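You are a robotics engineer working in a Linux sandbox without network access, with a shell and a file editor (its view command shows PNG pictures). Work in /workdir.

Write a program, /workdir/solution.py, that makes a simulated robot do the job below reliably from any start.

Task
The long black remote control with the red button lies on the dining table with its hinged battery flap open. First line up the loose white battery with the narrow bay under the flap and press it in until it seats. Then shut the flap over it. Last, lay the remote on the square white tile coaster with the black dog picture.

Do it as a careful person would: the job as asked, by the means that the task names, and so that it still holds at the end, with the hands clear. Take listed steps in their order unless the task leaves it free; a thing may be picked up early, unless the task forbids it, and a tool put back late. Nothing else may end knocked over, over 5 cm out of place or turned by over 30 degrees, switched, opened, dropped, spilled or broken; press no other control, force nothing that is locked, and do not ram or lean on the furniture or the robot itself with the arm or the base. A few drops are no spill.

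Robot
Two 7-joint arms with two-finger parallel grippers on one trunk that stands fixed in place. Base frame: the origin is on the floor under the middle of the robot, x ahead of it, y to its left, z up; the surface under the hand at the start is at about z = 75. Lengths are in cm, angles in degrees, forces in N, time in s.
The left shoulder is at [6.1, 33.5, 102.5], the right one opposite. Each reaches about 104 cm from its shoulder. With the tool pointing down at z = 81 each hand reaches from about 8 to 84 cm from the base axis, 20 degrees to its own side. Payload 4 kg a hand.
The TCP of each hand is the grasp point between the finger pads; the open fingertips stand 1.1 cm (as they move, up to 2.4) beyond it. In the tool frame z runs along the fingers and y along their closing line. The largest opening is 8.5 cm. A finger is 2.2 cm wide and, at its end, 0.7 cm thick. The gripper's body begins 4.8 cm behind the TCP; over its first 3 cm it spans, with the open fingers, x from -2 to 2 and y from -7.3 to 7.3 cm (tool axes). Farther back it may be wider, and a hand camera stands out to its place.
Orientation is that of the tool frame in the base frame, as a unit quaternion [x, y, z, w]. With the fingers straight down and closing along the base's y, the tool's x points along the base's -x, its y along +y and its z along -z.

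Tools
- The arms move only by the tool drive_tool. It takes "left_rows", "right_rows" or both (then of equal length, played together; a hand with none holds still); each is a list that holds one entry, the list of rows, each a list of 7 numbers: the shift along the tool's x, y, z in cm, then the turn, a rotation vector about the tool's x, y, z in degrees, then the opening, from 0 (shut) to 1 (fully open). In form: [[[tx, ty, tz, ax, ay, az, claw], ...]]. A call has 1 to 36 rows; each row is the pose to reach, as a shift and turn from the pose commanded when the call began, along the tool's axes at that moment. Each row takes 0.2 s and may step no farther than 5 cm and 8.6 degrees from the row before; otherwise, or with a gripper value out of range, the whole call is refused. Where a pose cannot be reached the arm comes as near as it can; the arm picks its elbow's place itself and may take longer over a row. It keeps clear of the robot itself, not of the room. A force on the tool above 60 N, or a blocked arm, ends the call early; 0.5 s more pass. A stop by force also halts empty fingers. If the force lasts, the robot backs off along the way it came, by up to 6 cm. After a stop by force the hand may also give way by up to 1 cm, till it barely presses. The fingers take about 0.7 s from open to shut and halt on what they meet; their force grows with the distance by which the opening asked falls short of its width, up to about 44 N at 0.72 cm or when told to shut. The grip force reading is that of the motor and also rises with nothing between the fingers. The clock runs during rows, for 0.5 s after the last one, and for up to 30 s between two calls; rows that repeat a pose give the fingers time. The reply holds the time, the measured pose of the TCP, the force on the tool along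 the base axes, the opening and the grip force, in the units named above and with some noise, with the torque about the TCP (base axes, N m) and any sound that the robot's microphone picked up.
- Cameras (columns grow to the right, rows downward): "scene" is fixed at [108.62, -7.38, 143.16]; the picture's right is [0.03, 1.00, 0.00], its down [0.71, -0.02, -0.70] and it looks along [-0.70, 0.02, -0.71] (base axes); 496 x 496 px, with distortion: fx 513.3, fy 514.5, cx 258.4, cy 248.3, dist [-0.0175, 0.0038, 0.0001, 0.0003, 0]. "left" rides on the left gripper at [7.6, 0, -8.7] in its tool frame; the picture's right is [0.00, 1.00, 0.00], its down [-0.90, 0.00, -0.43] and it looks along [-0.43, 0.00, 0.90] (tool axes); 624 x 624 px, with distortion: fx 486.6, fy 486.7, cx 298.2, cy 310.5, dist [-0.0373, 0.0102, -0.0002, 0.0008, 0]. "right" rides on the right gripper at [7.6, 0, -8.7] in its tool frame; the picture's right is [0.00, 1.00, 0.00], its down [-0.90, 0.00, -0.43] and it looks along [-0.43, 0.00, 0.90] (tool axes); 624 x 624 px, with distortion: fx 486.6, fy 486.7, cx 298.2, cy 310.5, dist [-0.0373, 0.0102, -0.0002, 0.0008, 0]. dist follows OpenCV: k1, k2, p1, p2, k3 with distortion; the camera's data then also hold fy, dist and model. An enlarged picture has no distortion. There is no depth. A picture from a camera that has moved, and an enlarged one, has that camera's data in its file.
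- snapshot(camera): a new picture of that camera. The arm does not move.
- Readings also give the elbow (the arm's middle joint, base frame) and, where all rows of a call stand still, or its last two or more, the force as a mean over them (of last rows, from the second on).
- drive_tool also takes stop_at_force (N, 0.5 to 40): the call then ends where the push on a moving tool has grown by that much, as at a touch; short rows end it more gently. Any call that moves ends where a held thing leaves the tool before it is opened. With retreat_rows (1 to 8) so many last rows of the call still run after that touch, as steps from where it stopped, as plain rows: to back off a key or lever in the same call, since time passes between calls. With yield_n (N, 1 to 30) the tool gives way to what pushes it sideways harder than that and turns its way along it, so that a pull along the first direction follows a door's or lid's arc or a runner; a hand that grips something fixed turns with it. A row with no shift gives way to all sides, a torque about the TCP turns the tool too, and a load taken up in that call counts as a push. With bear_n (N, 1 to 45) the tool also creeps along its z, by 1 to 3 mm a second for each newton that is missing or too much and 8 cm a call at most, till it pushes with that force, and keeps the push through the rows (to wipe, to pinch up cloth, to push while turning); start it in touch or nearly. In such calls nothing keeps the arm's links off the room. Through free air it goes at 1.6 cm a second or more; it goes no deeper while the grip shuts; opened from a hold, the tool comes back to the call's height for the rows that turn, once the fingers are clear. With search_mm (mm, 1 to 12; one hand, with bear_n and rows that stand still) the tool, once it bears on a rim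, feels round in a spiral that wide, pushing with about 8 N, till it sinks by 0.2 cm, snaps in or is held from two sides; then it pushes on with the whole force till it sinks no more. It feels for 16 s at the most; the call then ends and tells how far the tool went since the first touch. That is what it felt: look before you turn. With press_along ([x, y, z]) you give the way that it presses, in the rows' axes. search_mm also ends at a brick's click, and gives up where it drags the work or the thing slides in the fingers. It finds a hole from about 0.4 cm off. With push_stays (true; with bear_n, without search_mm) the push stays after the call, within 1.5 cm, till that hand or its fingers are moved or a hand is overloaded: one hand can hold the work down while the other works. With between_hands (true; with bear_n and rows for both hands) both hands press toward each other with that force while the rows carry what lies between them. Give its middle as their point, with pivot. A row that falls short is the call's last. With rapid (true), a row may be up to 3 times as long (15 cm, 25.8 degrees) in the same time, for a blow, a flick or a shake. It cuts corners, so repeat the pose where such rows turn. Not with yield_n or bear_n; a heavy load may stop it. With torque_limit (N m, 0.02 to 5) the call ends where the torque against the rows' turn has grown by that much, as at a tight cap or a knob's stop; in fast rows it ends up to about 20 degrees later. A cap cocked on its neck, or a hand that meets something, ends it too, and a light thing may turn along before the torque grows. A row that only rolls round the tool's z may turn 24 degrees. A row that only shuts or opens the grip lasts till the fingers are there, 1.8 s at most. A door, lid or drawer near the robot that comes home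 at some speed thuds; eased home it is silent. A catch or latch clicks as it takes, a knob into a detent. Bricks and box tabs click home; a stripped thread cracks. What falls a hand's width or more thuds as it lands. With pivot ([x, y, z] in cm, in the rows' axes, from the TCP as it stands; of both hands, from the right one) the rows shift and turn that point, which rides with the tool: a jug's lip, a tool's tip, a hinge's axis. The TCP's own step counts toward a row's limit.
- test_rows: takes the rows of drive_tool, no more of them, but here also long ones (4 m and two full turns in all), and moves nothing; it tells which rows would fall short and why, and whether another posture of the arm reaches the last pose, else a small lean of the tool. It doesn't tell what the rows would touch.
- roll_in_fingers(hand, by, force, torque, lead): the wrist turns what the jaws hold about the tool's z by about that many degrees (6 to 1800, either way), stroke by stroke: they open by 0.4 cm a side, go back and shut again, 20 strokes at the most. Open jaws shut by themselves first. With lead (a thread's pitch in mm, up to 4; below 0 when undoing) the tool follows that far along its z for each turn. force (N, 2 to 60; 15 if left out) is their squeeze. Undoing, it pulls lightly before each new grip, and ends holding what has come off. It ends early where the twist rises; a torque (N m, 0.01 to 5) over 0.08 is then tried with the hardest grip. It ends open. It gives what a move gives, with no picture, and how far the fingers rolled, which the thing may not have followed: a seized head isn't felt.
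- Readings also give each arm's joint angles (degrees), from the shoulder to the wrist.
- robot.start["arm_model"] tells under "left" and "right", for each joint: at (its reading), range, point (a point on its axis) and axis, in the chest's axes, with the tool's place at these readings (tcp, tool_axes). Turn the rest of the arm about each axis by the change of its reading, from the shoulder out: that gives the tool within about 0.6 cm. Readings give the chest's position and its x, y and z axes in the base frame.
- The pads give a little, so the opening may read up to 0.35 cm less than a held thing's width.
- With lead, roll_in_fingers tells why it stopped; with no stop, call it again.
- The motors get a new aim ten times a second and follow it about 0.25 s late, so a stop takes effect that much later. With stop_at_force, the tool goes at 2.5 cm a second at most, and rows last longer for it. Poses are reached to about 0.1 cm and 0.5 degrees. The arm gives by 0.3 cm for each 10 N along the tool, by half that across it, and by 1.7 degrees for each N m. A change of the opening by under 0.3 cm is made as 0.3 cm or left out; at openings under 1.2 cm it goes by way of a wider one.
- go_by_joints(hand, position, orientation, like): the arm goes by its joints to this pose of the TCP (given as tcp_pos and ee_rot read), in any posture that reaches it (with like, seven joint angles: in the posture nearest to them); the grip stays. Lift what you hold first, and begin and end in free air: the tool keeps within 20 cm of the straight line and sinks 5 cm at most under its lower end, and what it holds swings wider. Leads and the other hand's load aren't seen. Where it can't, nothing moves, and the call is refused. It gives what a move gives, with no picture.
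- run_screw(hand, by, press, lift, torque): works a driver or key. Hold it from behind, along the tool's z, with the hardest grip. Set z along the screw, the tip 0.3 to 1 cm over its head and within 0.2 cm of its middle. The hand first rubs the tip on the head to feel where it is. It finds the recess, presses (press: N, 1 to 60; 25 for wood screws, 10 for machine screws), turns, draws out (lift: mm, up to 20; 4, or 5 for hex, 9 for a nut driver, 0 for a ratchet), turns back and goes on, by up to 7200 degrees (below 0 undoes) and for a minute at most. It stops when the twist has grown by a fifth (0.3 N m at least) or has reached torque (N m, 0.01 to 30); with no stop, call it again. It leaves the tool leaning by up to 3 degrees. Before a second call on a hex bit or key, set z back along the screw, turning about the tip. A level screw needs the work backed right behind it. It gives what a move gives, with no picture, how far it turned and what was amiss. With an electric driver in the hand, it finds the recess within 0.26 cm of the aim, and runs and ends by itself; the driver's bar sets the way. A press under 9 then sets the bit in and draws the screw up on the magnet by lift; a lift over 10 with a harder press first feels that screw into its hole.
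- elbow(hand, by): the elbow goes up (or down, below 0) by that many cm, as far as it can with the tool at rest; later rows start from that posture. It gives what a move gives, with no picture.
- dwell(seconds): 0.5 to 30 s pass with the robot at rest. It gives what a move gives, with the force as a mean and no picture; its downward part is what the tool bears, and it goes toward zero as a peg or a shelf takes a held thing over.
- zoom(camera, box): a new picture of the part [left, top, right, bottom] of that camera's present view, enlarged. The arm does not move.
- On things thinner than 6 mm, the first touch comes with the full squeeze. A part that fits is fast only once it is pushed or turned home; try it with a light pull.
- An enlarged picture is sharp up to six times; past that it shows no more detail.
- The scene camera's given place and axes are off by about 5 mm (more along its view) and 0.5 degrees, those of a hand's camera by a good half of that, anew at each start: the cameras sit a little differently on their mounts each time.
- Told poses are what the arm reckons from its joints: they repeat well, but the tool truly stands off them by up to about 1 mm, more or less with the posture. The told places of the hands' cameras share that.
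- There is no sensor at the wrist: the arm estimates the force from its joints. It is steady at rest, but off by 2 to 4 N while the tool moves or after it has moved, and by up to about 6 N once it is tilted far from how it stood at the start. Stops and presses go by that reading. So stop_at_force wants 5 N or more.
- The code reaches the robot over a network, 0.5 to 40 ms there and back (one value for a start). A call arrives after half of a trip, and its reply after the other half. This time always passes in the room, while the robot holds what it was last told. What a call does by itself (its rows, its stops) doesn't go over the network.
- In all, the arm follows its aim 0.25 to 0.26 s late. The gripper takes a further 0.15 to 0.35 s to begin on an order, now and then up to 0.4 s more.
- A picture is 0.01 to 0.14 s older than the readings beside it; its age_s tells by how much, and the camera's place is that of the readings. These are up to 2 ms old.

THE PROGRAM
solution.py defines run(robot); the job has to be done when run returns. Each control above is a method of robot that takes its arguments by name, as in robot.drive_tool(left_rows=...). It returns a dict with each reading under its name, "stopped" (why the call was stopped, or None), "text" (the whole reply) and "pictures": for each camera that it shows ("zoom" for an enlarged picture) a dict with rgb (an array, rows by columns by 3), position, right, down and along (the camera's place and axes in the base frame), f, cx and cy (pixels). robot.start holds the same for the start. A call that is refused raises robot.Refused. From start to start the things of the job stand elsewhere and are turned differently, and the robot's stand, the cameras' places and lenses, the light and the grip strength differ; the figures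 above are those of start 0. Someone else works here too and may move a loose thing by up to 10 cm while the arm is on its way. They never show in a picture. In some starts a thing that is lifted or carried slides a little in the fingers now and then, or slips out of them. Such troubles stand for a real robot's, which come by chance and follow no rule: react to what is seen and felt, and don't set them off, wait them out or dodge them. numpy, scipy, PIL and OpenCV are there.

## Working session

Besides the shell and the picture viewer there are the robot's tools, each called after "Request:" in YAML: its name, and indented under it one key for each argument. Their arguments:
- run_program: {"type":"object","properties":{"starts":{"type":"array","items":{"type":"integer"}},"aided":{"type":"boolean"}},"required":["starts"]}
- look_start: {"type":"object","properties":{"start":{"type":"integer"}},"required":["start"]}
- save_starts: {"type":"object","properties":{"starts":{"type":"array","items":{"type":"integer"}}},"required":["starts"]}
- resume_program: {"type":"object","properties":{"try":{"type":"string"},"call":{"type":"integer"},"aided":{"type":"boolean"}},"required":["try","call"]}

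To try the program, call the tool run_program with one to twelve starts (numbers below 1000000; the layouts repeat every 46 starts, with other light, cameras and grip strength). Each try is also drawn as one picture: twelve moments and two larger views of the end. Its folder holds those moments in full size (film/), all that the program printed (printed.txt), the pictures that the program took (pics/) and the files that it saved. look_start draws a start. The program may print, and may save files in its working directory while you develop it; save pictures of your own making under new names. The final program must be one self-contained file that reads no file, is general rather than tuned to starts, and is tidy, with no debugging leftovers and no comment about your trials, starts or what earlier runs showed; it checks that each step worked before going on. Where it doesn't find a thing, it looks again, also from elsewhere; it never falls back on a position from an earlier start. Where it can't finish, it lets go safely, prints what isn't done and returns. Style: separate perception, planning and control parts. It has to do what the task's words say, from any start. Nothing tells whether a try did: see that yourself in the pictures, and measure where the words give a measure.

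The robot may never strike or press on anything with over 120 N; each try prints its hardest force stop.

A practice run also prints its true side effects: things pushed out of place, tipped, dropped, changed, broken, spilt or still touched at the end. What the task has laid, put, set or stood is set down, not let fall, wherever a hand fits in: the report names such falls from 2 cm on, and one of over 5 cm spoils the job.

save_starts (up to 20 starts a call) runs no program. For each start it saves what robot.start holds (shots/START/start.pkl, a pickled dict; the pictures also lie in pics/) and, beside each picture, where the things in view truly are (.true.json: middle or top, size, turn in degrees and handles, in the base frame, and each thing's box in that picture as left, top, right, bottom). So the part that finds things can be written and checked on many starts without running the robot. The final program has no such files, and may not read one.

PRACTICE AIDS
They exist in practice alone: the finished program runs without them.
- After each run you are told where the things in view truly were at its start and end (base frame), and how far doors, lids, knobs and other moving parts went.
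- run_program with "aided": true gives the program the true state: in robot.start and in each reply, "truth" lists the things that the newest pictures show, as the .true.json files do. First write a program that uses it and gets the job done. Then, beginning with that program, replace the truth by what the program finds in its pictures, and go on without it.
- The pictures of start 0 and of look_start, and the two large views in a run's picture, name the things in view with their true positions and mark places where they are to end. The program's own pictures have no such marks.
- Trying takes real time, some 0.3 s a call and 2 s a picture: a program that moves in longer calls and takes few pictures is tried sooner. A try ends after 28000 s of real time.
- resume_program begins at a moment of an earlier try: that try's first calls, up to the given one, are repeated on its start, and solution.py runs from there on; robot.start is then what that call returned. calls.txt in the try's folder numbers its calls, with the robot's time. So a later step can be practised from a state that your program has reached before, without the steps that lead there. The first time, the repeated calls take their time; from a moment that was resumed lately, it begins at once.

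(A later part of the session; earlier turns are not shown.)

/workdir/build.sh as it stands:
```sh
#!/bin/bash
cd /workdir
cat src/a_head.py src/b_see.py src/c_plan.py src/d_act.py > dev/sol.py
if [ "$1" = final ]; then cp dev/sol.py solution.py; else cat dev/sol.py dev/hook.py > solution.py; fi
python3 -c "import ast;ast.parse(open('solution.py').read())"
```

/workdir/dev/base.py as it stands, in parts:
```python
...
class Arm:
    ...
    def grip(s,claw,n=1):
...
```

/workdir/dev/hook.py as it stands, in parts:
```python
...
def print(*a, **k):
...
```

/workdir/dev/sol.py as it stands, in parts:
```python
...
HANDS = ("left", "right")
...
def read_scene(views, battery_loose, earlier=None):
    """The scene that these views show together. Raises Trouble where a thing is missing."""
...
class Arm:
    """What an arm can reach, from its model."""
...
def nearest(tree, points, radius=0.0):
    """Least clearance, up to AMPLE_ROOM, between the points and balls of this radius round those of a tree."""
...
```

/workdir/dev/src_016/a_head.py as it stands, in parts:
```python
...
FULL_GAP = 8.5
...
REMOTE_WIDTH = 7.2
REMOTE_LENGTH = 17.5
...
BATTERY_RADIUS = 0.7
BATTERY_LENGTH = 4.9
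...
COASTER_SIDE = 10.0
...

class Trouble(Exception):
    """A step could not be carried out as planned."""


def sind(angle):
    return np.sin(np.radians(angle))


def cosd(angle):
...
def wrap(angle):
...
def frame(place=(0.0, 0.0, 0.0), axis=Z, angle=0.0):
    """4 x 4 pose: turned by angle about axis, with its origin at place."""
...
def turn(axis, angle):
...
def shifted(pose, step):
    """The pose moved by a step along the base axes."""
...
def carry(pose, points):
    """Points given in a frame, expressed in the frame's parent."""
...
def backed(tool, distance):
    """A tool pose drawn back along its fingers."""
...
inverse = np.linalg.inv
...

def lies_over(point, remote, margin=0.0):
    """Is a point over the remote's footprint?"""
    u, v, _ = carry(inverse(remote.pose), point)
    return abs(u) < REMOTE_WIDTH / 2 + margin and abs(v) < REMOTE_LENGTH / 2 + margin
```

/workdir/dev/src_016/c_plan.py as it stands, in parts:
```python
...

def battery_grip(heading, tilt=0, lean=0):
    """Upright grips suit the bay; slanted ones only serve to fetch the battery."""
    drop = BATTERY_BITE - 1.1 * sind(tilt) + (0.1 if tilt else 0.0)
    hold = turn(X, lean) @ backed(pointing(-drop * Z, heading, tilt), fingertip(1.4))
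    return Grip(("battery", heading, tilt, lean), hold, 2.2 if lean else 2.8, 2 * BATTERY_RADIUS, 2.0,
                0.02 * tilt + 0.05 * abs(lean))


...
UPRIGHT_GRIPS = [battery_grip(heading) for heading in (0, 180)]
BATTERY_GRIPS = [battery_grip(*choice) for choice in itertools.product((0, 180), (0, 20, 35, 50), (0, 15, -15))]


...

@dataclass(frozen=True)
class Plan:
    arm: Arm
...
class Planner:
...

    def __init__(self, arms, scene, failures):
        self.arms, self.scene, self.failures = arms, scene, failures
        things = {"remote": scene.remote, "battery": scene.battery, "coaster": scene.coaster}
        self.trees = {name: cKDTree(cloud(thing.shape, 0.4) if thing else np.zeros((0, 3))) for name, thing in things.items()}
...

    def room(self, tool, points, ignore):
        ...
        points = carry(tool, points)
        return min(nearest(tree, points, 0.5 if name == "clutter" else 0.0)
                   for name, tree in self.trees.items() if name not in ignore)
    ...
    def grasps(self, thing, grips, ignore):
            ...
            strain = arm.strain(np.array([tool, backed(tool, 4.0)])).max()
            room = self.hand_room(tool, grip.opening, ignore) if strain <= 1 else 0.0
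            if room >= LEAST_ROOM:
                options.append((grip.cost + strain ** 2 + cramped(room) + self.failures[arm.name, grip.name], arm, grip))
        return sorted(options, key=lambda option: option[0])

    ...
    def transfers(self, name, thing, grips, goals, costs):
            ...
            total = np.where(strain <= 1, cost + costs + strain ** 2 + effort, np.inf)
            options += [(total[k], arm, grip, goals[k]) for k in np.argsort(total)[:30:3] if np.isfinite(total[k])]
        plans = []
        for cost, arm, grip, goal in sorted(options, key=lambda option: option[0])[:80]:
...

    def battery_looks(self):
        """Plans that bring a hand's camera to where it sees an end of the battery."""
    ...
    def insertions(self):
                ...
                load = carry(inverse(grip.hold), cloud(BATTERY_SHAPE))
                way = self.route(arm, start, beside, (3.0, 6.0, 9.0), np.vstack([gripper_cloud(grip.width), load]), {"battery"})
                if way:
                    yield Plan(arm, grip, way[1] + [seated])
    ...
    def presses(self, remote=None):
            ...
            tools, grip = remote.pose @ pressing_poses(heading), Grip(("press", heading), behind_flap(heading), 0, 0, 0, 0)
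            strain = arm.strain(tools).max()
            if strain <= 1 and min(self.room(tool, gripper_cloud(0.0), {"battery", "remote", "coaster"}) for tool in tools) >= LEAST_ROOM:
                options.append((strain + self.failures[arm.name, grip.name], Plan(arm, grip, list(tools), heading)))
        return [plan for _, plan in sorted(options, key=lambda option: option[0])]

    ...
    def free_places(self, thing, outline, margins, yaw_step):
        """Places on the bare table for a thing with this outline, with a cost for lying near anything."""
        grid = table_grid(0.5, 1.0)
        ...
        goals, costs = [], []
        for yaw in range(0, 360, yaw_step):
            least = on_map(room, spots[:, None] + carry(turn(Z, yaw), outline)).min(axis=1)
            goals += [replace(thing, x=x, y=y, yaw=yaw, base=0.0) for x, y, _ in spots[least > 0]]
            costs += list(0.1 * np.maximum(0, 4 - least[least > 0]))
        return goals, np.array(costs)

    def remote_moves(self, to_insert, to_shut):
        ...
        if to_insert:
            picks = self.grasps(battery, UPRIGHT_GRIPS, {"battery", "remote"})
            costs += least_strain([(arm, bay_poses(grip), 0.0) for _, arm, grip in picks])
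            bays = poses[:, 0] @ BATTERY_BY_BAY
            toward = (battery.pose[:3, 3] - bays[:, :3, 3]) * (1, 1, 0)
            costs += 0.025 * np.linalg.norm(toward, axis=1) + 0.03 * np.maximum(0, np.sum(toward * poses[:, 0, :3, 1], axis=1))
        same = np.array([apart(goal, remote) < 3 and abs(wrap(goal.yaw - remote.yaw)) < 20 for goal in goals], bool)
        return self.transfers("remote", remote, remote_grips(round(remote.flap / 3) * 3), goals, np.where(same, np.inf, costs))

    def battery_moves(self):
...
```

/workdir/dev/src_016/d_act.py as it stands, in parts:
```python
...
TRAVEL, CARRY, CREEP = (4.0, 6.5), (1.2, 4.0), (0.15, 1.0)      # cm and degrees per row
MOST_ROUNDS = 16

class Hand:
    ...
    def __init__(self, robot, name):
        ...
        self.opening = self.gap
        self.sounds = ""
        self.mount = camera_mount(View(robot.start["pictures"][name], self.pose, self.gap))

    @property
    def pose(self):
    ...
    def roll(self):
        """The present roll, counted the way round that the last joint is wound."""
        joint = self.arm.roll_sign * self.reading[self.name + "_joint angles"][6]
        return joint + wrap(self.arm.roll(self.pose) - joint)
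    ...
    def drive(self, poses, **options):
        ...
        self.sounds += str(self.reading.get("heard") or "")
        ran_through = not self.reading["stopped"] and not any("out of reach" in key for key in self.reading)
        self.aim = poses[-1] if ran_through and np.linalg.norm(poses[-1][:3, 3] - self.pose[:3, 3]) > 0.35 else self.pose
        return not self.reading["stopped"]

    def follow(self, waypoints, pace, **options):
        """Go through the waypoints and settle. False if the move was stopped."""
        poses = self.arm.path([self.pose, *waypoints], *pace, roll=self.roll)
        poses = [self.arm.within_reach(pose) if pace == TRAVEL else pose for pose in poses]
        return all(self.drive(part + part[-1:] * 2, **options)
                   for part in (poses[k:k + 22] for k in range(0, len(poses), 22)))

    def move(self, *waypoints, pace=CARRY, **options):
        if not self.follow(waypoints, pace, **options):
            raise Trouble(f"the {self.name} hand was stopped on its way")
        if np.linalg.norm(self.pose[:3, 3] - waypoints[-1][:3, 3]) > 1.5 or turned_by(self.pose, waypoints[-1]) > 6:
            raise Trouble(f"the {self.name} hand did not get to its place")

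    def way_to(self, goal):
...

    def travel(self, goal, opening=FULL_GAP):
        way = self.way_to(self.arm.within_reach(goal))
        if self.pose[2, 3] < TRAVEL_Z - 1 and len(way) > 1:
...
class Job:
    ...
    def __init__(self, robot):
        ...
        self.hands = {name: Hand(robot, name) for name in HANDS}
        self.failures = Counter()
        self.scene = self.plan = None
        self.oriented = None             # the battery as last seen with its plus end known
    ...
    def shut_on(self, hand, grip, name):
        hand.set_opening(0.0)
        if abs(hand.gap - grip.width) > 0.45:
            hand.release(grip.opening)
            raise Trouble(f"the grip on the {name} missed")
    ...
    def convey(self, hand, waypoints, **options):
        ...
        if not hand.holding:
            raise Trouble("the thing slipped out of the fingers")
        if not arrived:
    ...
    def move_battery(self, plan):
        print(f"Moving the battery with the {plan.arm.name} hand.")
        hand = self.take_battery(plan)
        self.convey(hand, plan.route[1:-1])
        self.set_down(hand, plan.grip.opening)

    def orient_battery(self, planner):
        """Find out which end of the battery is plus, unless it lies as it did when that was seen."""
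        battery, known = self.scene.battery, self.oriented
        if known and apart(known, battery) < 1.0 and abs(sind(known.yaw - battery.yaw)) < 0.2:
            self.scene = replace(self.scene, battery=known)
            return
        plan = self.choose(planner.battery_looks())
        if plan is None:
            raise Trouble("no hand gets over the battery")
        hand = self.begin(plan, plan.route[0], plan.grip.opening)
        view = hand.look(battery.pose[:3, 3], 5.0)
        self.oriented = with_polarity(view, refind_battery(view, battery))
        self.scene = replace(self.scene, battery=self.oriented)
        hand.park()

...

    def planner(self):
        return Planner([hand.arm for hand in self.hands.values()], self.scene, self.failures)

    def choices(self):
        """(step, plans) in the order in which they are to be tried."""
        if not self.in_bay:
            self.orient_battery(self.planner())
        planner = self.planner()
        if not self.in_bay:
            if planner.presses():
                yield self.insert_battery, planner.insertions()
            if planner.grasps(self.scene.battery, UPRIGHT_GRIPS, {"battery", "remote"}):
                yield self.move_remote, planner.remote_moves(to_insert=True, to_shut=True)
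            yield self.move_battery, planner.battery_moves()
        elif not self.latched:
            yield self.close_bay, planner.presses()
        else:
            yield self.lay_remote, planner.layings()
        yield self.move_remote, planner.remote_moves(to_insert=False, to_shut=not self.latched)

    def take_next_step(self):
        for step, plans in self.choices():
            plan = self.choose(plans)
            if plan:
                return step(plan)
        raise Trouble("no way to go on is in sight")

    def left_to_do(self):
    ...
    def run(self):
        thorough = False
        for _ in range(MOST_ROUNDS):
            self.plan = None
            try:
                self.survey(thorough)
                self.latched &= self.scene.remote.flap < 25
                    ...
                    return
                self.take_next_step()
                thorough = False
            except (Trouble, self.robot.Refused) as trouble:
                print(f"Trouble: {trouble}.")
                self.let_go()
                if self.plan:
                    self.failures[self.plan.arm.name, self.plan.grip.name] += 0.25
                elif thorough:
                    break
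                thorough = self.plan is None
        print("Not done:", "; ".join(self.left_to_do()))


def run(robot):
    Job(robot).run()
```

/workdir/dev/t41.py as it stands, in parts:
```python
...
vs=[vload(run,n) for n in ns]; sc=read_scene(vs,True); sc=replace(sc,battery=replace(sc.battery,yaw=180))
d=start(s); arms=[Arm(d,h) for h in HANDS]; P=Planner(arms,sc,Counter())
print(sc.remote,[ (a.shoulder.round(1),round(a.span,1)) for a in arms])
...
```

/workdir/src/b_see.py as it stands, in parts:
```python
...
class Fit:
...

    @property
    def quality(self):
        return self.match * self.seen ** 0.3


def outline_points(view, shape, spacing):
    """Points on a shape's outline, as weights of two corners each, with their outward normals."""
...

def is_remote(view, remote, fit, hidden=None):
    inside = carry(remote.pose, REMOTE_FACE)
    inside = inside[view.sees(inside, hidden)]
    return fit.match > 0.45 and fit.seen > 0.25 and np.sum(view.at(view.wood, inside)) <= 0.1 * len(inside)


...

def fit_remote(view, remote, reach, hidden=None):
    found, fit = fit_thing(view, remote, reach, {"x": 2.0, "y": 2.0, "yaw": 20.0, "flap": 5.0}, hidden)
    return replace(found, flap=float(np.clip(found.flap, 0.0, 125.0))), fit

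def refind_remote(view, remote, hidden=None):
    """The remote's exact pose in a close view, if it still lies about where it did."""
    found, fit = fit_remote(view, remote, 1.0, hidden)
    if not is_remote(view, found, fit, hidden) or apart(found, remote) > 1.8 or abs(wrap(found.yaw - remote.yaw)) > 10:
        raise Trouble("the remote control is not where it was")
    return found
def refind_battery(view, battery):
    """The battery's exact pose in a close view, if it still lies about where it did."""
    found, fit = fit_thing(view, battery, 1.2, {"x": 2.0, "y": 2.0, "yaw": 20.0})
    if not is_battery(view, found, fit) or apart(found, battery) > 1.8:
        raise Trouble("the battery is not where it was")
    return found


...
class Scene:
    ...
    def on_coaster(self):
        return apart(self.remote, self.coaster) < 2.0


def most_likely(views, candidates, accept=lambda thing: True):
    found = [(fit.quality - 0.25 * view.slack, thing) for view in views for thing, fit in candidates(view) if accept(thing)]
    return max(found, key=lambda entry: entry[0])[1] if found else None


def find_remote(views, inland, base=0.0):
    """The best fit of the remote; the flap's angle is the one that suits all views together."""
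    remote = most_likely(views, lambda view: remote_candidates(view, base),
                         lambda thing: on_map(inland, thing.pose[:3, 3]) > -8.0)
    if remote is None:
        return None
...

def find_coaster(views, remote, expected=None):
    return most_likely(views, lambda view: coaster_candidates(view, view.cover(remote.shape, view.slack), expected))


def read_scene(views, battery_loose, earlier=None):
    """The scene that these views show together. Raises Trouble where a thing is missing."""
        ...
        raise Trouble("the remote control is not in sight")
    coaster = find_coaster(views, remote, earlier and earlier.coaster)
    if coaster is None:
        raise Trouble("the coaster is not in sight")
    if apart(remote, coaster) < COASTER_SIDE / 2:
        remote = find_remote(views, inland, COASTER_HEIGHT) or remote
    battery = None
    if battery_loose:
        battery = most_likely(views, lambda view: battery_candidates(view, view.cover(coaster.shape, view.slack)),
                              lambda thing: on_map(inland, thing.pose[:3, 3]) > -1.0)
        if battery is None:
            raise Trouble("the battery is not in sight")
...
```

```bash
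cd /workdir && python3 - <<'E'
import sys; sys.path.insert(0,'/workdir/dev'); from sub import sub
sub('a_head.py',
('''class Trouble(Exception):
    """A step could not be carried out as planned."""
''','''class Trouble(Exception):
    """A step could not be carried out as planned."""
    blame = 0.5                          # how much this speaks against the grip that was used


class Slip(Trouble):
    blame = 0.15
'''),
('''def lies_over(point, remote, margin=0.0):
    """Is a point over the remote's footprint?"""
    u, v, _ = carry(inverse(remote.pose), point)
    return abs(u) < REMOTE_WIDTH / 2 + margin and abs(v) < REMOTE_LENGTH / 2 + margin
''','''def lies_over(points, thing):
    """Which of the points are over the footprint of the remote or the coaster?"""
    size = (REMOTE_WIDTH, REMOTE_LENGTH) if isinstance(thing, Remote) else (COASTER_SIDE, COASTER_SIDE)
    return np.all(np.abs(carry(inverse(thing.pose), points)[..., :2]) < np.array(size) / 2, axis=-1)
'''))
sub('b_see.py',
('''def is_remote(view, remote, fit, hidden=None):
    inside = carry(remote.pose, REMOTE_FACE)
    inside = inside[view.sees(inside, hidden)]
    return fit.match > 0.45 and fit.seen > 0.25 and np.sum(view.at(view.wood, inside)) <= 0.1 * len(inside)
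''','''def bare_share(view, remote):
    """How much of the remote's face shows bare table instead."""
    face = carry(remote.pose, REMOTE_FACE)
    face = face[view.sees(face, view.cover(remote.shape[-2:], 0.2) if remote.flap > 25 else None)]
    return np.sum(view.at(view.wood, face)) / max(len(face), 10)


def is_remote(view, remote, fit, least_match=0.45):
    return fit.match > least_match and fit.seen > 0.25 and bare_share(view, remote) <= 0.1
'''),
('''def fit_remote(view, remote, reach, hidden=None):
    found, fit = fit_thing(view, remote, reach, {"x": 2.0, "y": 2.0, "yaw": 20.0, "flap": 5.0}, hidden)
''','''def fit_remote(view, remote, reach):
    found, fit = fit_thing(view, remote, reach, {"x": 2.0, "y": 2.0, "yaw": 20.0, "flap": 5.0})
'''),
('''    found, fit = fit_remote(view, remote, 1.0, hidden)
    if not is_remote(view, found, fit, hidden) or apart(found, remote) > 1.8 or abs(wrap(found.yaw - remote.yaw)) > 10:
''','''    found, fit = fit_thing(view, remote, 0.9, {"x": 1.0, "y": 1.0, "yaw": 0.2, "flap": 0.5}, hidden)
    if not is_remote(view, found, fit, least_match=0.3) or apart(found, remote) > 1.5:
'''),
('''    found, fit = fit_thing(view, battery, 1.2, {"x": 2.0, "y": 2.0, "yaw": 20.0})
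    if not is_battery(view, found, fit) or apart(found, battery) > 1.8:
        raise Trouble("the battery is not where it was")
    return found
''','''    found, fit = fit_thing(view, battery, 1.2)
    if not is_battery(view, found, fit):                 # in a lamp's glare the table is as bright as the battery
        found, fit = fit_thing(view, battery, 0.7, either_way=True)
    if fit.match < 0.7 or view.at(view.warmth, found.pose[:3, 3]) > 0.65 or apart(found, battery) > 1.8:
        raise Trouble("the battery is not where it was")
    return found
'''),
('''        return apart(self.remote, self.coaster) < 2.0
''','''        return apart(self.remote, self.coaster) < 1.5
'''),
('''def most_likely(views, candidates, accept=lambda thing: True):
    found = [(fit.quality - 0.25 * view.slack, thing) for view in views for thing, fit in candidates(view) if accept(thing)]
    return max(found, key=lambda entry: entry[0])[1] if found else None
''','''def most_likely(views, candidates, inland, near=None):
    """The best fit on the table in any of the views; of look-alikes, rather the one near another thing."""
    found = [(fit.quality - 0.25 * view.slack - (0.004 * apart(thing, near) if near else 0.0), thing)
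             for view in views for thing, fit in candidates(view) if on_map(inland, thing.pose[:3, 3]) > -4.0]
    return max(found, key=lambda entry: entry[0])[1] if found else None
'''),
('''    remote = most_likely(views, lambda view: remote_candidates(view, base),
                         lambda thing: on_map(inland, thing.pose[:3, 3]) > -8.0)
''','''    remote = most_likely(views, lambda view: remote_candidates(view, base), inland)
'''),
('''def find_coaster(views, remote, expected=None):
    return most_likely(views, lambda view: coaster_candidates(view, view.cover(remote.shape, view.slack), expected))


''',''),
('''    coaster = find_coaster(views, remote, earlier and earlier.coaster)
''','''    coaster = most_likely(views, lambda view: coaster_candidates(view, view.cover(remote.shape, view.slack),
                                                                 earlier and earlier.coaster), inland)
'''),
('''    if apart(remote, coaster) < COASTER_SIDE / 2:
''','''    if lies_over(carry(remote.pose, REMOTE_FACE), coaster).any():
'''),
('''        battery = most_likely(views, lambda view: battery_candidates(view, view.cover(coaster.shape, view.slack)),
                              lambda thing: on_map(inland, thing.pose[:3, 3]) > -1.0)
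''','''        battery = most_likely(views, lambda view: battery_candidates(view, view.cover(coaster.shape, view.slack)),
                              inland, near=remote)
'''))
sub('c_plan.py',
('''def battery_grip(heading, tilt=0, lean=0):
    """Upright grips suit the bay; slanted ones only serve to fetch the battery."""
    drop = BATTERY_BITE - 1.1 * sind(tilt) + (0.1 if tilt else 0.0)
    hold = turn(X, lean) @ backed(pointing(-drop * Z, heading, tilt), fingertip(1.4))
    return Grip(("battery", heading, tilt, lean), hold, 2.2 if lean else 2.8, 2 * BATTERY_RADIUS, 2.0,
                0.02 * tilt + 0.05 * abs(lean))
''','''def battery_grip(heading, tilt=0):
    """Upright grips across the battery suit the bay; slanted ones and those on its ends only serve to fetch it."""
    width = BATTERY_LENGTH if heading % 180 else 2 * BATTERY_RADIUS
    bite = BATTERY_BITE + (0.08 if tilt or heading % 180 else 0.0)
    hold = pointing(0, heading, tilt) @ frame((0.7 * sind(tilt), 0.0, bite - fingertip(width)))
    return Grip(("battery", heading, tilt), hold, width + 1.4, width, 1.5, 0.02 * tilt + 0.1 * width)
'''),
('''BATTERY_GRIPS = [battery_grip(*choice) for choice in itertools.product((0, 180), (0, 20, 35, 50), (0, 15, -15))]
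''','''BATTERY_GRIPS = [battery_grip(heading, tilt) for heading in (0, 90, 180, 270) for tilt in (0, 20, 35, 50)]
'''),
('''    def __init__(self, arms, scene, failures):
        self.arms, self.scene, self.failures = arms, scene, failures
''','''    def __init__(self, arms, scene, blame, padding):
        """blame holds what speaks against each arm and grip; padding is added round the other things on the table."""
        self.arms, self.scene, self.blame, self.padding = arms, scene, blame, padding
'''),
('''0.5 if name == "clutter" else 0.0)''','''self.padding if name == "clutter" else 0.0)'''),
('''            room = self.hand_room(tool, grip.opening, ignore) if strain <= 1 else 0.0
            if room >= LEAST_ROOM:
                options.append((grip.cost + strain ** 2 + cramped(room) + self.failures[arm.name, grip.name], arm, grip))
''','''            blame = self.blame[arm.name, grip.name]
            room = self.hand_room(tool, grip.opening, ignore) if strain <= 1 and blame < 1 else 0.0
            if room >= LEAST_ROOM:
                options.append((grip.cost + strain ** 2 + cramped(room) + blame, arm, grip))
'''),
('''                way = self.route(arm, start, beside, (3.0, 6.0, 9.0), np.vstack([gripper_cloud(grip.width), load]), {"battery"})
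''','''                way = self.route(arm, start, beside, (grip.lift, 3.2, 6.0, 9.0),
                                 np.vstack([gripper_cloud(grip.width), load]), {"battery"})
'''),
('''            strain = arm.strain(tools).max()
            if strain <= 1 and min(self.room(tool, gripper_cloud(0.0), {"battery", "remote", "coaster"}) for tool in tools) >= LEAST_ROOM:
                options.append((strain + self.failures[arm.name, grip.name], Plan(arm, grip, list(tools), heading)))
''','''            strain, blame = arm.strain(tools).max(), self.blame[arm.name, grip.name]
            room = min(self.room(tool, gripper_cloud(0.0), {"battery", "remote", "coaster"}) for tool in tools)
            if strain <= 1 and blame < 1 and room >= LEAST_ROOM:
                options.append((strain + blame, Plan(arm, grip, list(tools), heading)))
'''),
('''        same = np.array([apart(goal, remote) < 3 and abs(wrap(goal.yaw - remote.yaw)) < 20 for goal in goals], bool)
        return self.transfers("remote", remote, remote_grips(round(remote.flap / 3) * 3), goals, np.where(same, np.inf, costs))
''','''        return self.transfers("remote", remote, remote_grips(round(remote.flap / 3) * 3), goals, costs)
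'''),
('''        for yaw in range(0, 360, yaw_step):
            least = on_map(room, spots[:, None] + carry(turn(Z, yaw), outline)).min(axis=1)
''','''        for yaw in range(0, 360, yaw_step):
            least = on_map(room, spots[:, None] + carry(turn(Z, yaw), outline)).min(axis=1)
            if abs(wrap(yaw - thing.yaw)) < 20:
                least[np.hypot(spots[:, 0] - thing.x, spots[:, 1] - thing.y) < 4] = 0
'''),
('''        """Places on the bare table for a thing with this outline, with a cost for lying near anything."""''',
'''        """New places on the bare table for a thing with this outline, with a cost for lying near anything."""'''),
('''            picks = self.grasps(battery, UPRIGHT_GRIPS, {"battery", "remote"})
            costs += least_strain([(arm, bay_poses(grip), 0.0) for _, arm, grip in picks])
''','''            costs += least_strain([(arm, bay_poses(grip), 0.0) for _, arm, grip in self.picks(UPRIGHT_GRIPS)])
'''),
('''    def battery_looks(self):''','''    def picks(self, grips):
        """The grasps on the battery that there would be with the remote out of the way."""
        return self.grasps(self.scene.battery, grips, {"battery", "remote"})

    def battery_looks(self):'''),
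)
sub('d_act.py',
('MOST_ROUNDS = 16','''SQUEEZE = 1.1                            # asking for this much less than a thing's width gives the full grip
MOST_ROUNDS = 30'''),
('''        self.sounds = ""
        self.mount =''','''        self.sounds = ""
        self.holding = self.twisted = False
        self.usual_posture = [*self.joints[:6], 0.0]
        self.mount ='''),
('''    @property
    def roll(self):''','''    @property
    def joints(self):
        return [float(angle) for angle in self.reading[self.name + "_joint angles"]]

    @property
    def roll(self):'''),
('''self.arm.roll_sign * self.reading[self.name + "_joint angles"][6]''','''self.arm.roll_sign * self.joints[6]'''),
('''    @property
    def holding(self):
        return self.opening == 0 and self.gap > 0.6
''','''    def is_at(self, pose):
        return np.linalg.norm(self.pose[:3, 3] - pose[:3, 3]) < 1.5 and turned_by(self.pose, pose) < 6
'''),
('''        ran_through = not self.reading["stopped"] and not any("out of reach" in key for key in self.reading)
        self.aim = poses[-1] if ran_through and np.linalg.norm(poses[-1][:3, 3] - self.pose[:3, 3]) > 0.35 else self.pose
        return not self.reading["stopped"]
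''','''        stopped, fell_short = self.reading["stopped"], "out of reach" in self.reading["text"]
        self.holding &= "left the tool" not in self.reading["text"] and self.gap > self.opening + 0.4
        self.twisted |= fell_short or self.joints[5] * self.usual_posture[5] < 0
        held_off = np.linalg.norm(poses[-1][:3, 3] - self.pose[:3, 3]) > 0.35
        self.aim = poses[-1] if held_off and not stopped and not fell_short else self.pose
        return not stopped
'''),
('''        """Go through the waypoints and settle. False if the move was stopped."""''','''        """Go through the waypoints and settle. False if the move was stopped or fell short."""'''),
('''        return all(self.drive(part + part[-1:] * 2, **options)
''','''        return all(self.drive(part + part[-1:] * 2, **options) and self.is_at(part[-1])
'''),
('''            raise Trouble(f"the {self.name} hand was stopped on its way")
        if np.linalg.norm(self.pose[:3, 3] - waypoints[-1][:3, 3]) > 1.5 or turned_by(self.pose, waypoints[-1]) > 6:
            raise Trouble(f"the {self.name} hand did not get to its place")
''','''            raise Trouble(f"the {self.name} hand did not get to its place")
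'''),
('''    def travel(self, goal, opening=FULL_GAP):
        way =''','''    def untwist(self):
        """High over the table, bring an arm whose wrist has flipped or run into a stop back to its usual posture."""
        goal = lookouts(self.name)[0]
        self.follow([shifted(self.pose, max(0.0, goal[2, 3] - 5.0 - self.pose[2, 3]) * Z)], TRAVEL)
        if self.pose[2, 3] > TRAVEL_Z - 1:
            self.reading = self.robot.go_by_joints(hand=self.name, position=goal[:3, 3].tolist(), like=self.usual_posture,
                                                   orientation=Rotation.from_matrix(goal[:3, :3]).as_quat().tolist())
            self.aim, self.twisted = self.pose, False

    def travel(self, goal, opening=FULL_GAP):
        if self.twisted:
            self.untwist()
        way ='''),
('''        self.failures = Counter()
''','''        self.blame = Counter()
'''),
('''        hand.set_opening(0.0)
        if abs(hand.gap - grip.width) > 0.45:
''','''        hand.set_opening(grip.width - SQUEEZE)
        hand.holding = abs(hand.gap - grip.width) < 0.45
        if not hand.holding:
'''),
('''            raise Trouble("the thing slipped out of the fingers")''','''            raise Slip("the thing slipped out of the fingers")'''),
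('''        hand = self.take_battery(plan)
        self.convey(hand, plan.route[1:-1])
        hand.sounds = ""
''','''        hand = self.take_battery(plan)
        others = [other.look() for other in self.hands.values() if other is not hand] + [self.scene_view()]
        if any(bare_share(view, self.scene.remote) > 0.3 for view in others):
            raise Trouble("the remote control is not where it was")
        self.convey(hand, plan.route[1:-1])
        hand.sounds = ""
'''),
('''    def orient_battery(self, planner):''','''    def orient_battery(self, padding):'''),
('''        plan = self.choose(planner.battery_looks())
''','''        plan = self.choose(self.planner(padding).battery_looks())
'''),
('''    def planner(self):
        return Planner([hand.arm for hand in self.hands.values()], self.scene, self.failures)

    def choices(self):
        """(step, plans) in the order in which they are to be tried."""
        if not self.in_bay:
            self.orient_battery(self.planner())
        planner = self.planner()
        if not self.in_bay:
            if planner.presses():
                yield self.insert_battery, planner.insertions()
            if planner.grasps(self.scene.battery, UPRIGHT_GRIPS, {"battery", "remote"}):
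                yield self.move_remote, planner.remote_moves(to_insert=True, to_shut=True)
            yield self.move_battery, planner.battery_moves()
        elif not self.latched:
            yield self.close_bay, planner.presses()
        else:
            yield self.lay_remote, planner.layings()
        yield self.move_remote, planner.remote_moves(to_insert=False, to_shut=not self.latched)

    def take_next_step(self):
        for step, plans in self.choices():
            plan = self.choose(plans)
            if plan:
                return step(plan)
        raise Trouble("no way to go on is in sight")
''','''    def planner(self, padding):
        return Planner([hand.arm for hand in self.hands.values()], self.scene, self.blame, padding)

    def choices(self, padding):
        """(step, plans) in the order in which they are to be tried."""
        planner = self.planner(padding)
        if self.in_bay:
            yield (self.lay_remote, planner.layings()) if self.latched else (self.close_bay, planner.presses())
            yield self.move_remote, planner.remote_moves(to_insert=False, to_shut=not self.latched)
        elif planner.picks(UPRIGHT_GRIPS) and self.orient_battery(planner):
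            planner = self.planner(padding)
            if planner.presses():
                yield self.insert_battery, planner.insertions()
            yield self.move_remote, planner.remote_moves(to_insert=True, to_shut=True)
            if apart(self.scene.battery, self.scene.remote) < REMOTE_LENGTH:
                yield self.move_battery, planner.battery_moves()
        else:
            yield self.move_battery, planner.battery_moves()
            if planner.picks(BATTERY_GRIPS):
                yield self.move_remote, planner.remote_moves(to_insert=False, to_shut=True)

    def take_next_step(self):
        for padding in PADDINGS:
            for step, plans in self.choices(padding):
                plan = self.choose(plans)
                if plan:
                    return step(plan)
        self.plan = None
        raise Trouble("no way to go on is in sight")
'''),
('''    def orient_battery(self, padding):
        """Find out which end of the battery is plus, unless it lies as it did when that was seen."""
        battery, known = self.scene.battery, self.oriented
        if known and apart(known, battery) < 1.0 and abs(sind(known.yaw - battery.yaw)) < 0.2:
            self.scene = replace(self.scene, battery=known)
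            return
        plan = self.choose(self.planner(padding).battery_looks())
        if plan is None:
            raise Trouble("no hand gets over the battery")
        hand = self.begin(plan, plan.route[0], plan.grip.opening)
        view = hand.look(battery.pose[:3, 3], 5.0)
        self.oriented = with_polarity(view, refind_battery(view, battery))
        self.scene = replace(self.scene, battery=self.oriented)
        hand.park()
''','''    def orient_battery(self, planner):
        """Find out which end of the battery is plus, unless it lies as it did when that was seen. True if known."""
        battery, known = self.scene.battery, self.oriented
        if not (known and apart(known, battery) < 1.0 and abs(sind(known.yaw - battery.yaw)) < 0.2):
            plan = self.choose(planner.battery_looks())
            if plan is None:
                return False
            hand = self.begin(plan, plan.route[0], plan.grip.opening)
            view = hand.look(battery.pose[:3, 3], 5.0)
            self.oriented = with_polarity(view, refind_battery(view, battery))
            hand.park()
        self.scene = replace(self.scene, battery=self.oriented)
        return True
'''),
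('''        thorough = False
        for _ in range(MOST_ROUNDS):''','''        at_a_loss = 0                    # rounds in a row that gave no plan
        for _ in range(MOST_ROUNDS):'''),
('self.survey(thorough)','self.survey(thorough=at_a_loss > 0)'),
('''                self.take_next_step()
                thorough = False
''','''                self.take_next_step()
'''),
('''                if self.plan:
                    self.failures[self.plan.arm.name, self.plan.grip.name] += 0.25
                elif thorough:
                    break
                thorough = self.plan is None
''','''                if self.plan:
                    self.blame[self.plan.arm.name, self.plan.grip.name] += getattr(trouble, "blame", Trouble.blame)
                    at_a_loss = 0
                    continue
            self.blame = Counter({way: blame / 2 for way, blame in self.blame.items()})
            at_a_loss = 0 if self.plan else at_a_loss + 1
            if at_a_loss == 3:
                break
'''),
('''SQUEEZE = 1.1 ''','''PADDINGS = (0.5, -0.1)                   # round other things: ample, and tight where there is no other way
SQUEEZE = 1.1 '''),
)
E
./build.sh; sed -i 's/Planner(arms,sc,Counter())/Planner(arms,sc,Counter(),0.5)/' dev/t_plan.py; sed -i 's/Planner(arms,sc,Counter())/Planner(arms,sc,Counter(),float(sys.argv[2]))/' dev/t41.py; time python3 dev/t41.py 016_start41 -0.1 | tail -1;  grep -n "def run" -A32 src/d_act.py | head -40
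```

```text
[]
410:    def run(self):
411-        at_a_loss = 0                    # rounds in a row that gave no plan
412-        for _ in range(MOST_ROUNDS):
413-            self.plan = None
414-            try:
415-                self.survey(thorough=at_a_loss > 0)
416-                self.latched &= self.scene.remote.flap < 25
417-                if not self.left_to_do():
418-                    print("Done: the battery is seated, the flap is shut and the remote control lies on the coaster.")
419-                    return
420-                self.take_next_step()
421-            except (Trouble, self.robot.Refused) as trouble:
422-                print(f"Trouble: {trouble}.")
423-                self.let_go()
424-                if self.plan:
425-                    self.blame[self.plan.arm.name, self.plan.grip.name] += getattr(trouble, "blame", Trouble.blame)
426-                    at_a_loss = 0
427-                    continue
428-            self.blame = Counter({way: blame / 2 for way, blame in self.blame.items()})
429-            at_a_loss = 0 if self.plan else at_a_loss + 1
430-            if at_a_loss == 3:
431-                break
432-        print("Not done:", "; ".join(self.left_to_do()))
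433-
434-
435:def run(robot):
436-    Job(robot).run()
real	0m11.695s
user	0m11.649s
sys	0m0.140s
```

```bash
cd /workdir && cat > dev/t41b.py <<'E'
from t_plan import *
import sol
run='016_start41'
vs=[vload(run,n) for n in range(3,8)]; sc=read_scene(vs,True); sc=replace(sc,battery=replace(sc.battery,yaw=180))
d=start(41); arms=[Arm(d,h) for h in HANDS]; P=Planner(arms,sc,Counter(),-0.1)
print(nearest(P.trees['clutter'],P.trees['remote'].data))
o=P.route; k=[0]
def r(arm,start,end,lifts,points,ignore):
    k[0]+=1
    if k[0]%10==1:
        poses=arm.path([start,end],2.0,12.0)
        print(arm.name,end[:3,3].round(0),arm.strain(np.array(poses)).round(1),[round(P.room(p,points,ignore),1) for p in poses])
    return o(arm,start,end,lifts,points,ignore)
P.route=r
print([show(p) for p in itertools.islice(P.remote_moves(True,True),5)],k)
E
python3 dev/t41b.py
```

```text
1.0495119389318515
left [64. 29. 82.] [0.  0.  0.  0.  0.  0.  0.  0.  0.  0.  0.  0.  0.  0.  0.  0.  0.  0.
 0.1 0.2] [np.float64(0.2), np.float64(0.3), np.float64(0.2), np.float64(0.2), np.float64(0.2), np.float64(0.2), np.float64(0.2), np.float64(0.2), np.float64(0.2), np.float64(0.2), np.float64(0.2), np.float64(0.1), np.float64(0.0), np.float64(0.2), np.float64(0.1), np.float64(0.0), np.float64(0.9), 2.5, 2.5, 2.5]
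left [60. 27. 82.] [0.  0.  0.  0.  0.  0.  0.  0.  0.  0.  0.  0.  0.  0.  0.  0.  0.  0.
 0.1 0.2] [np.float64(0.3), np.float64(0.2), np.float64(0.3), np.float64(0.2), np.float64(0.1), np.float64(0.2), np.float64(0.2), np.float64(0.2), np.float64(0.2), np.float64(0.2), np.float64(0.2), np.float64(0.1), np.float64(0.1), np.float64(0.1), np.float64(0.1), np.float64(0.1), np.float64(0.7), 2.5, 2.5, 2.5]
left [62. 32. 82.] [0.1 0.  0.  0.  0.  0.  0.  0.  0.  0.  0.  0.  0.  0.  0.1 0.2 0.3 0.4
 0.5 0.6 0.8] [np.float64(0.2), np.float64(0.3), np.float64(0.2), np.float64(0.1), np.float64(0.2), np.float64(0.2), np.float64(0.2), np.float64(0.2), np.float64(0.2), np.float64(0.2), np.float64(0.2), np.float64(0.0), np.float64(0.0), np.float64(0.1), np.float64(0.1), np.float64(0.5), np.float64(2.5), 2.5, 2.5, 2.5, 2.5]
left [64. 37. 82.] [0.6 0.5 0.4 0.3 0.3 0.2 0.2 0.1 0.1 0.1 0.1 0.1 0.2 0.2 0.2 0.3 0.3 0.3
 0.4 0.4 0.5 0.5 0.6] [np.float64(0.2), np.float64(0.2), np.float64(0.2), np.float64(0.2), np.float64(0.2), np.float64(0.2), np.float64(0.2), np.float64(0.2), np.float64(0.2), np.float64(0.2), np.float64(0.3), np.float64(0.1), np.float64(0.2), np.float64(0.2), np.float64(0.0), np.float64(0.6), np.float64(1.3), np.float64(1.2), np.float64(1.4), np.float64(1.9), 2.5, 2.5, 2.5]
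[] [40]
```

```bash
cd /workdir && python3 - <<'E'
import sys; sys.path.insert(0,'/workdir/dev'); from sub import sub
sub('c_plan.py',
('''            options += [(total[k], arm, grip, goals[k]) for k in np.argsort(total)[:30:3] if np.isfinite(total[k])]
''','''            options += [(total[k], arm, grip, goals[k]) for k in shortlist(goals, total)]
'''),
('[:80]:','[:150]:'),
('''@dataclass(frozen=True)
class Plan:''','''def shortlist(goals, costs):
    """Indices of some of the cheapest goals, and of the cheapest in each patch of the table."""
    order = [k for k in np.argsort(costs) if np.isfinite(costs[k])]
    patches = {}
    for k in order:
        patches.setdefault((goals[k].x // 8, goals[k].y // 8, goals[k].yaw // 120), k)
    return sorted({*order[:21:3], *list(patches.values())[:25]})


@dataclass(frozen=True)
class Plan:'''))
E
./build.sh; time python3 dev/t41.py 016_start41 0.5 | tail -1;  time python3 dev/t41.py 016_start41 -0.1 | tail -1
```

```text
["left ('flap', 1, 45) -> (65,-17,285) strain 0.03 lift 0.0", "left ('flap', 1, 45) -> (65,-15,285) strain 0.03 lift 0.0", "left ('flap', 1, 35) -> (67,-17,300) strain 0.22 lift 0.0", "left ('flap', 1, 45) -> (63,-17,270) strain 0.53 lift 0.0", "left ('flap', 1, 45) -> (63,-15,285) strain 0.03 lift 0.0"]
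["left ('flap', 1, 45) -> (65,-17,285) strain 0.03 lift 0.0", "left ('flap', 1, 45) -> (65,-15,285) strain 0.03 lift 0.0", "left ('flap', 1, 35) -> (67,-17,300) strain 0.22 lift 0.0", "left ('flap', 1, 45) -> (63,-17,270) strain 0.53 lift 0.0", "left ('flap', 1, 45) -> (63,-15,285) strain 0.03 lift 0.0"]
real	0m16.819s
user	0m16.789s
sys	0m0.137s

real	0m18.779s
user	0m18.570s
sys	0m0.147s
```

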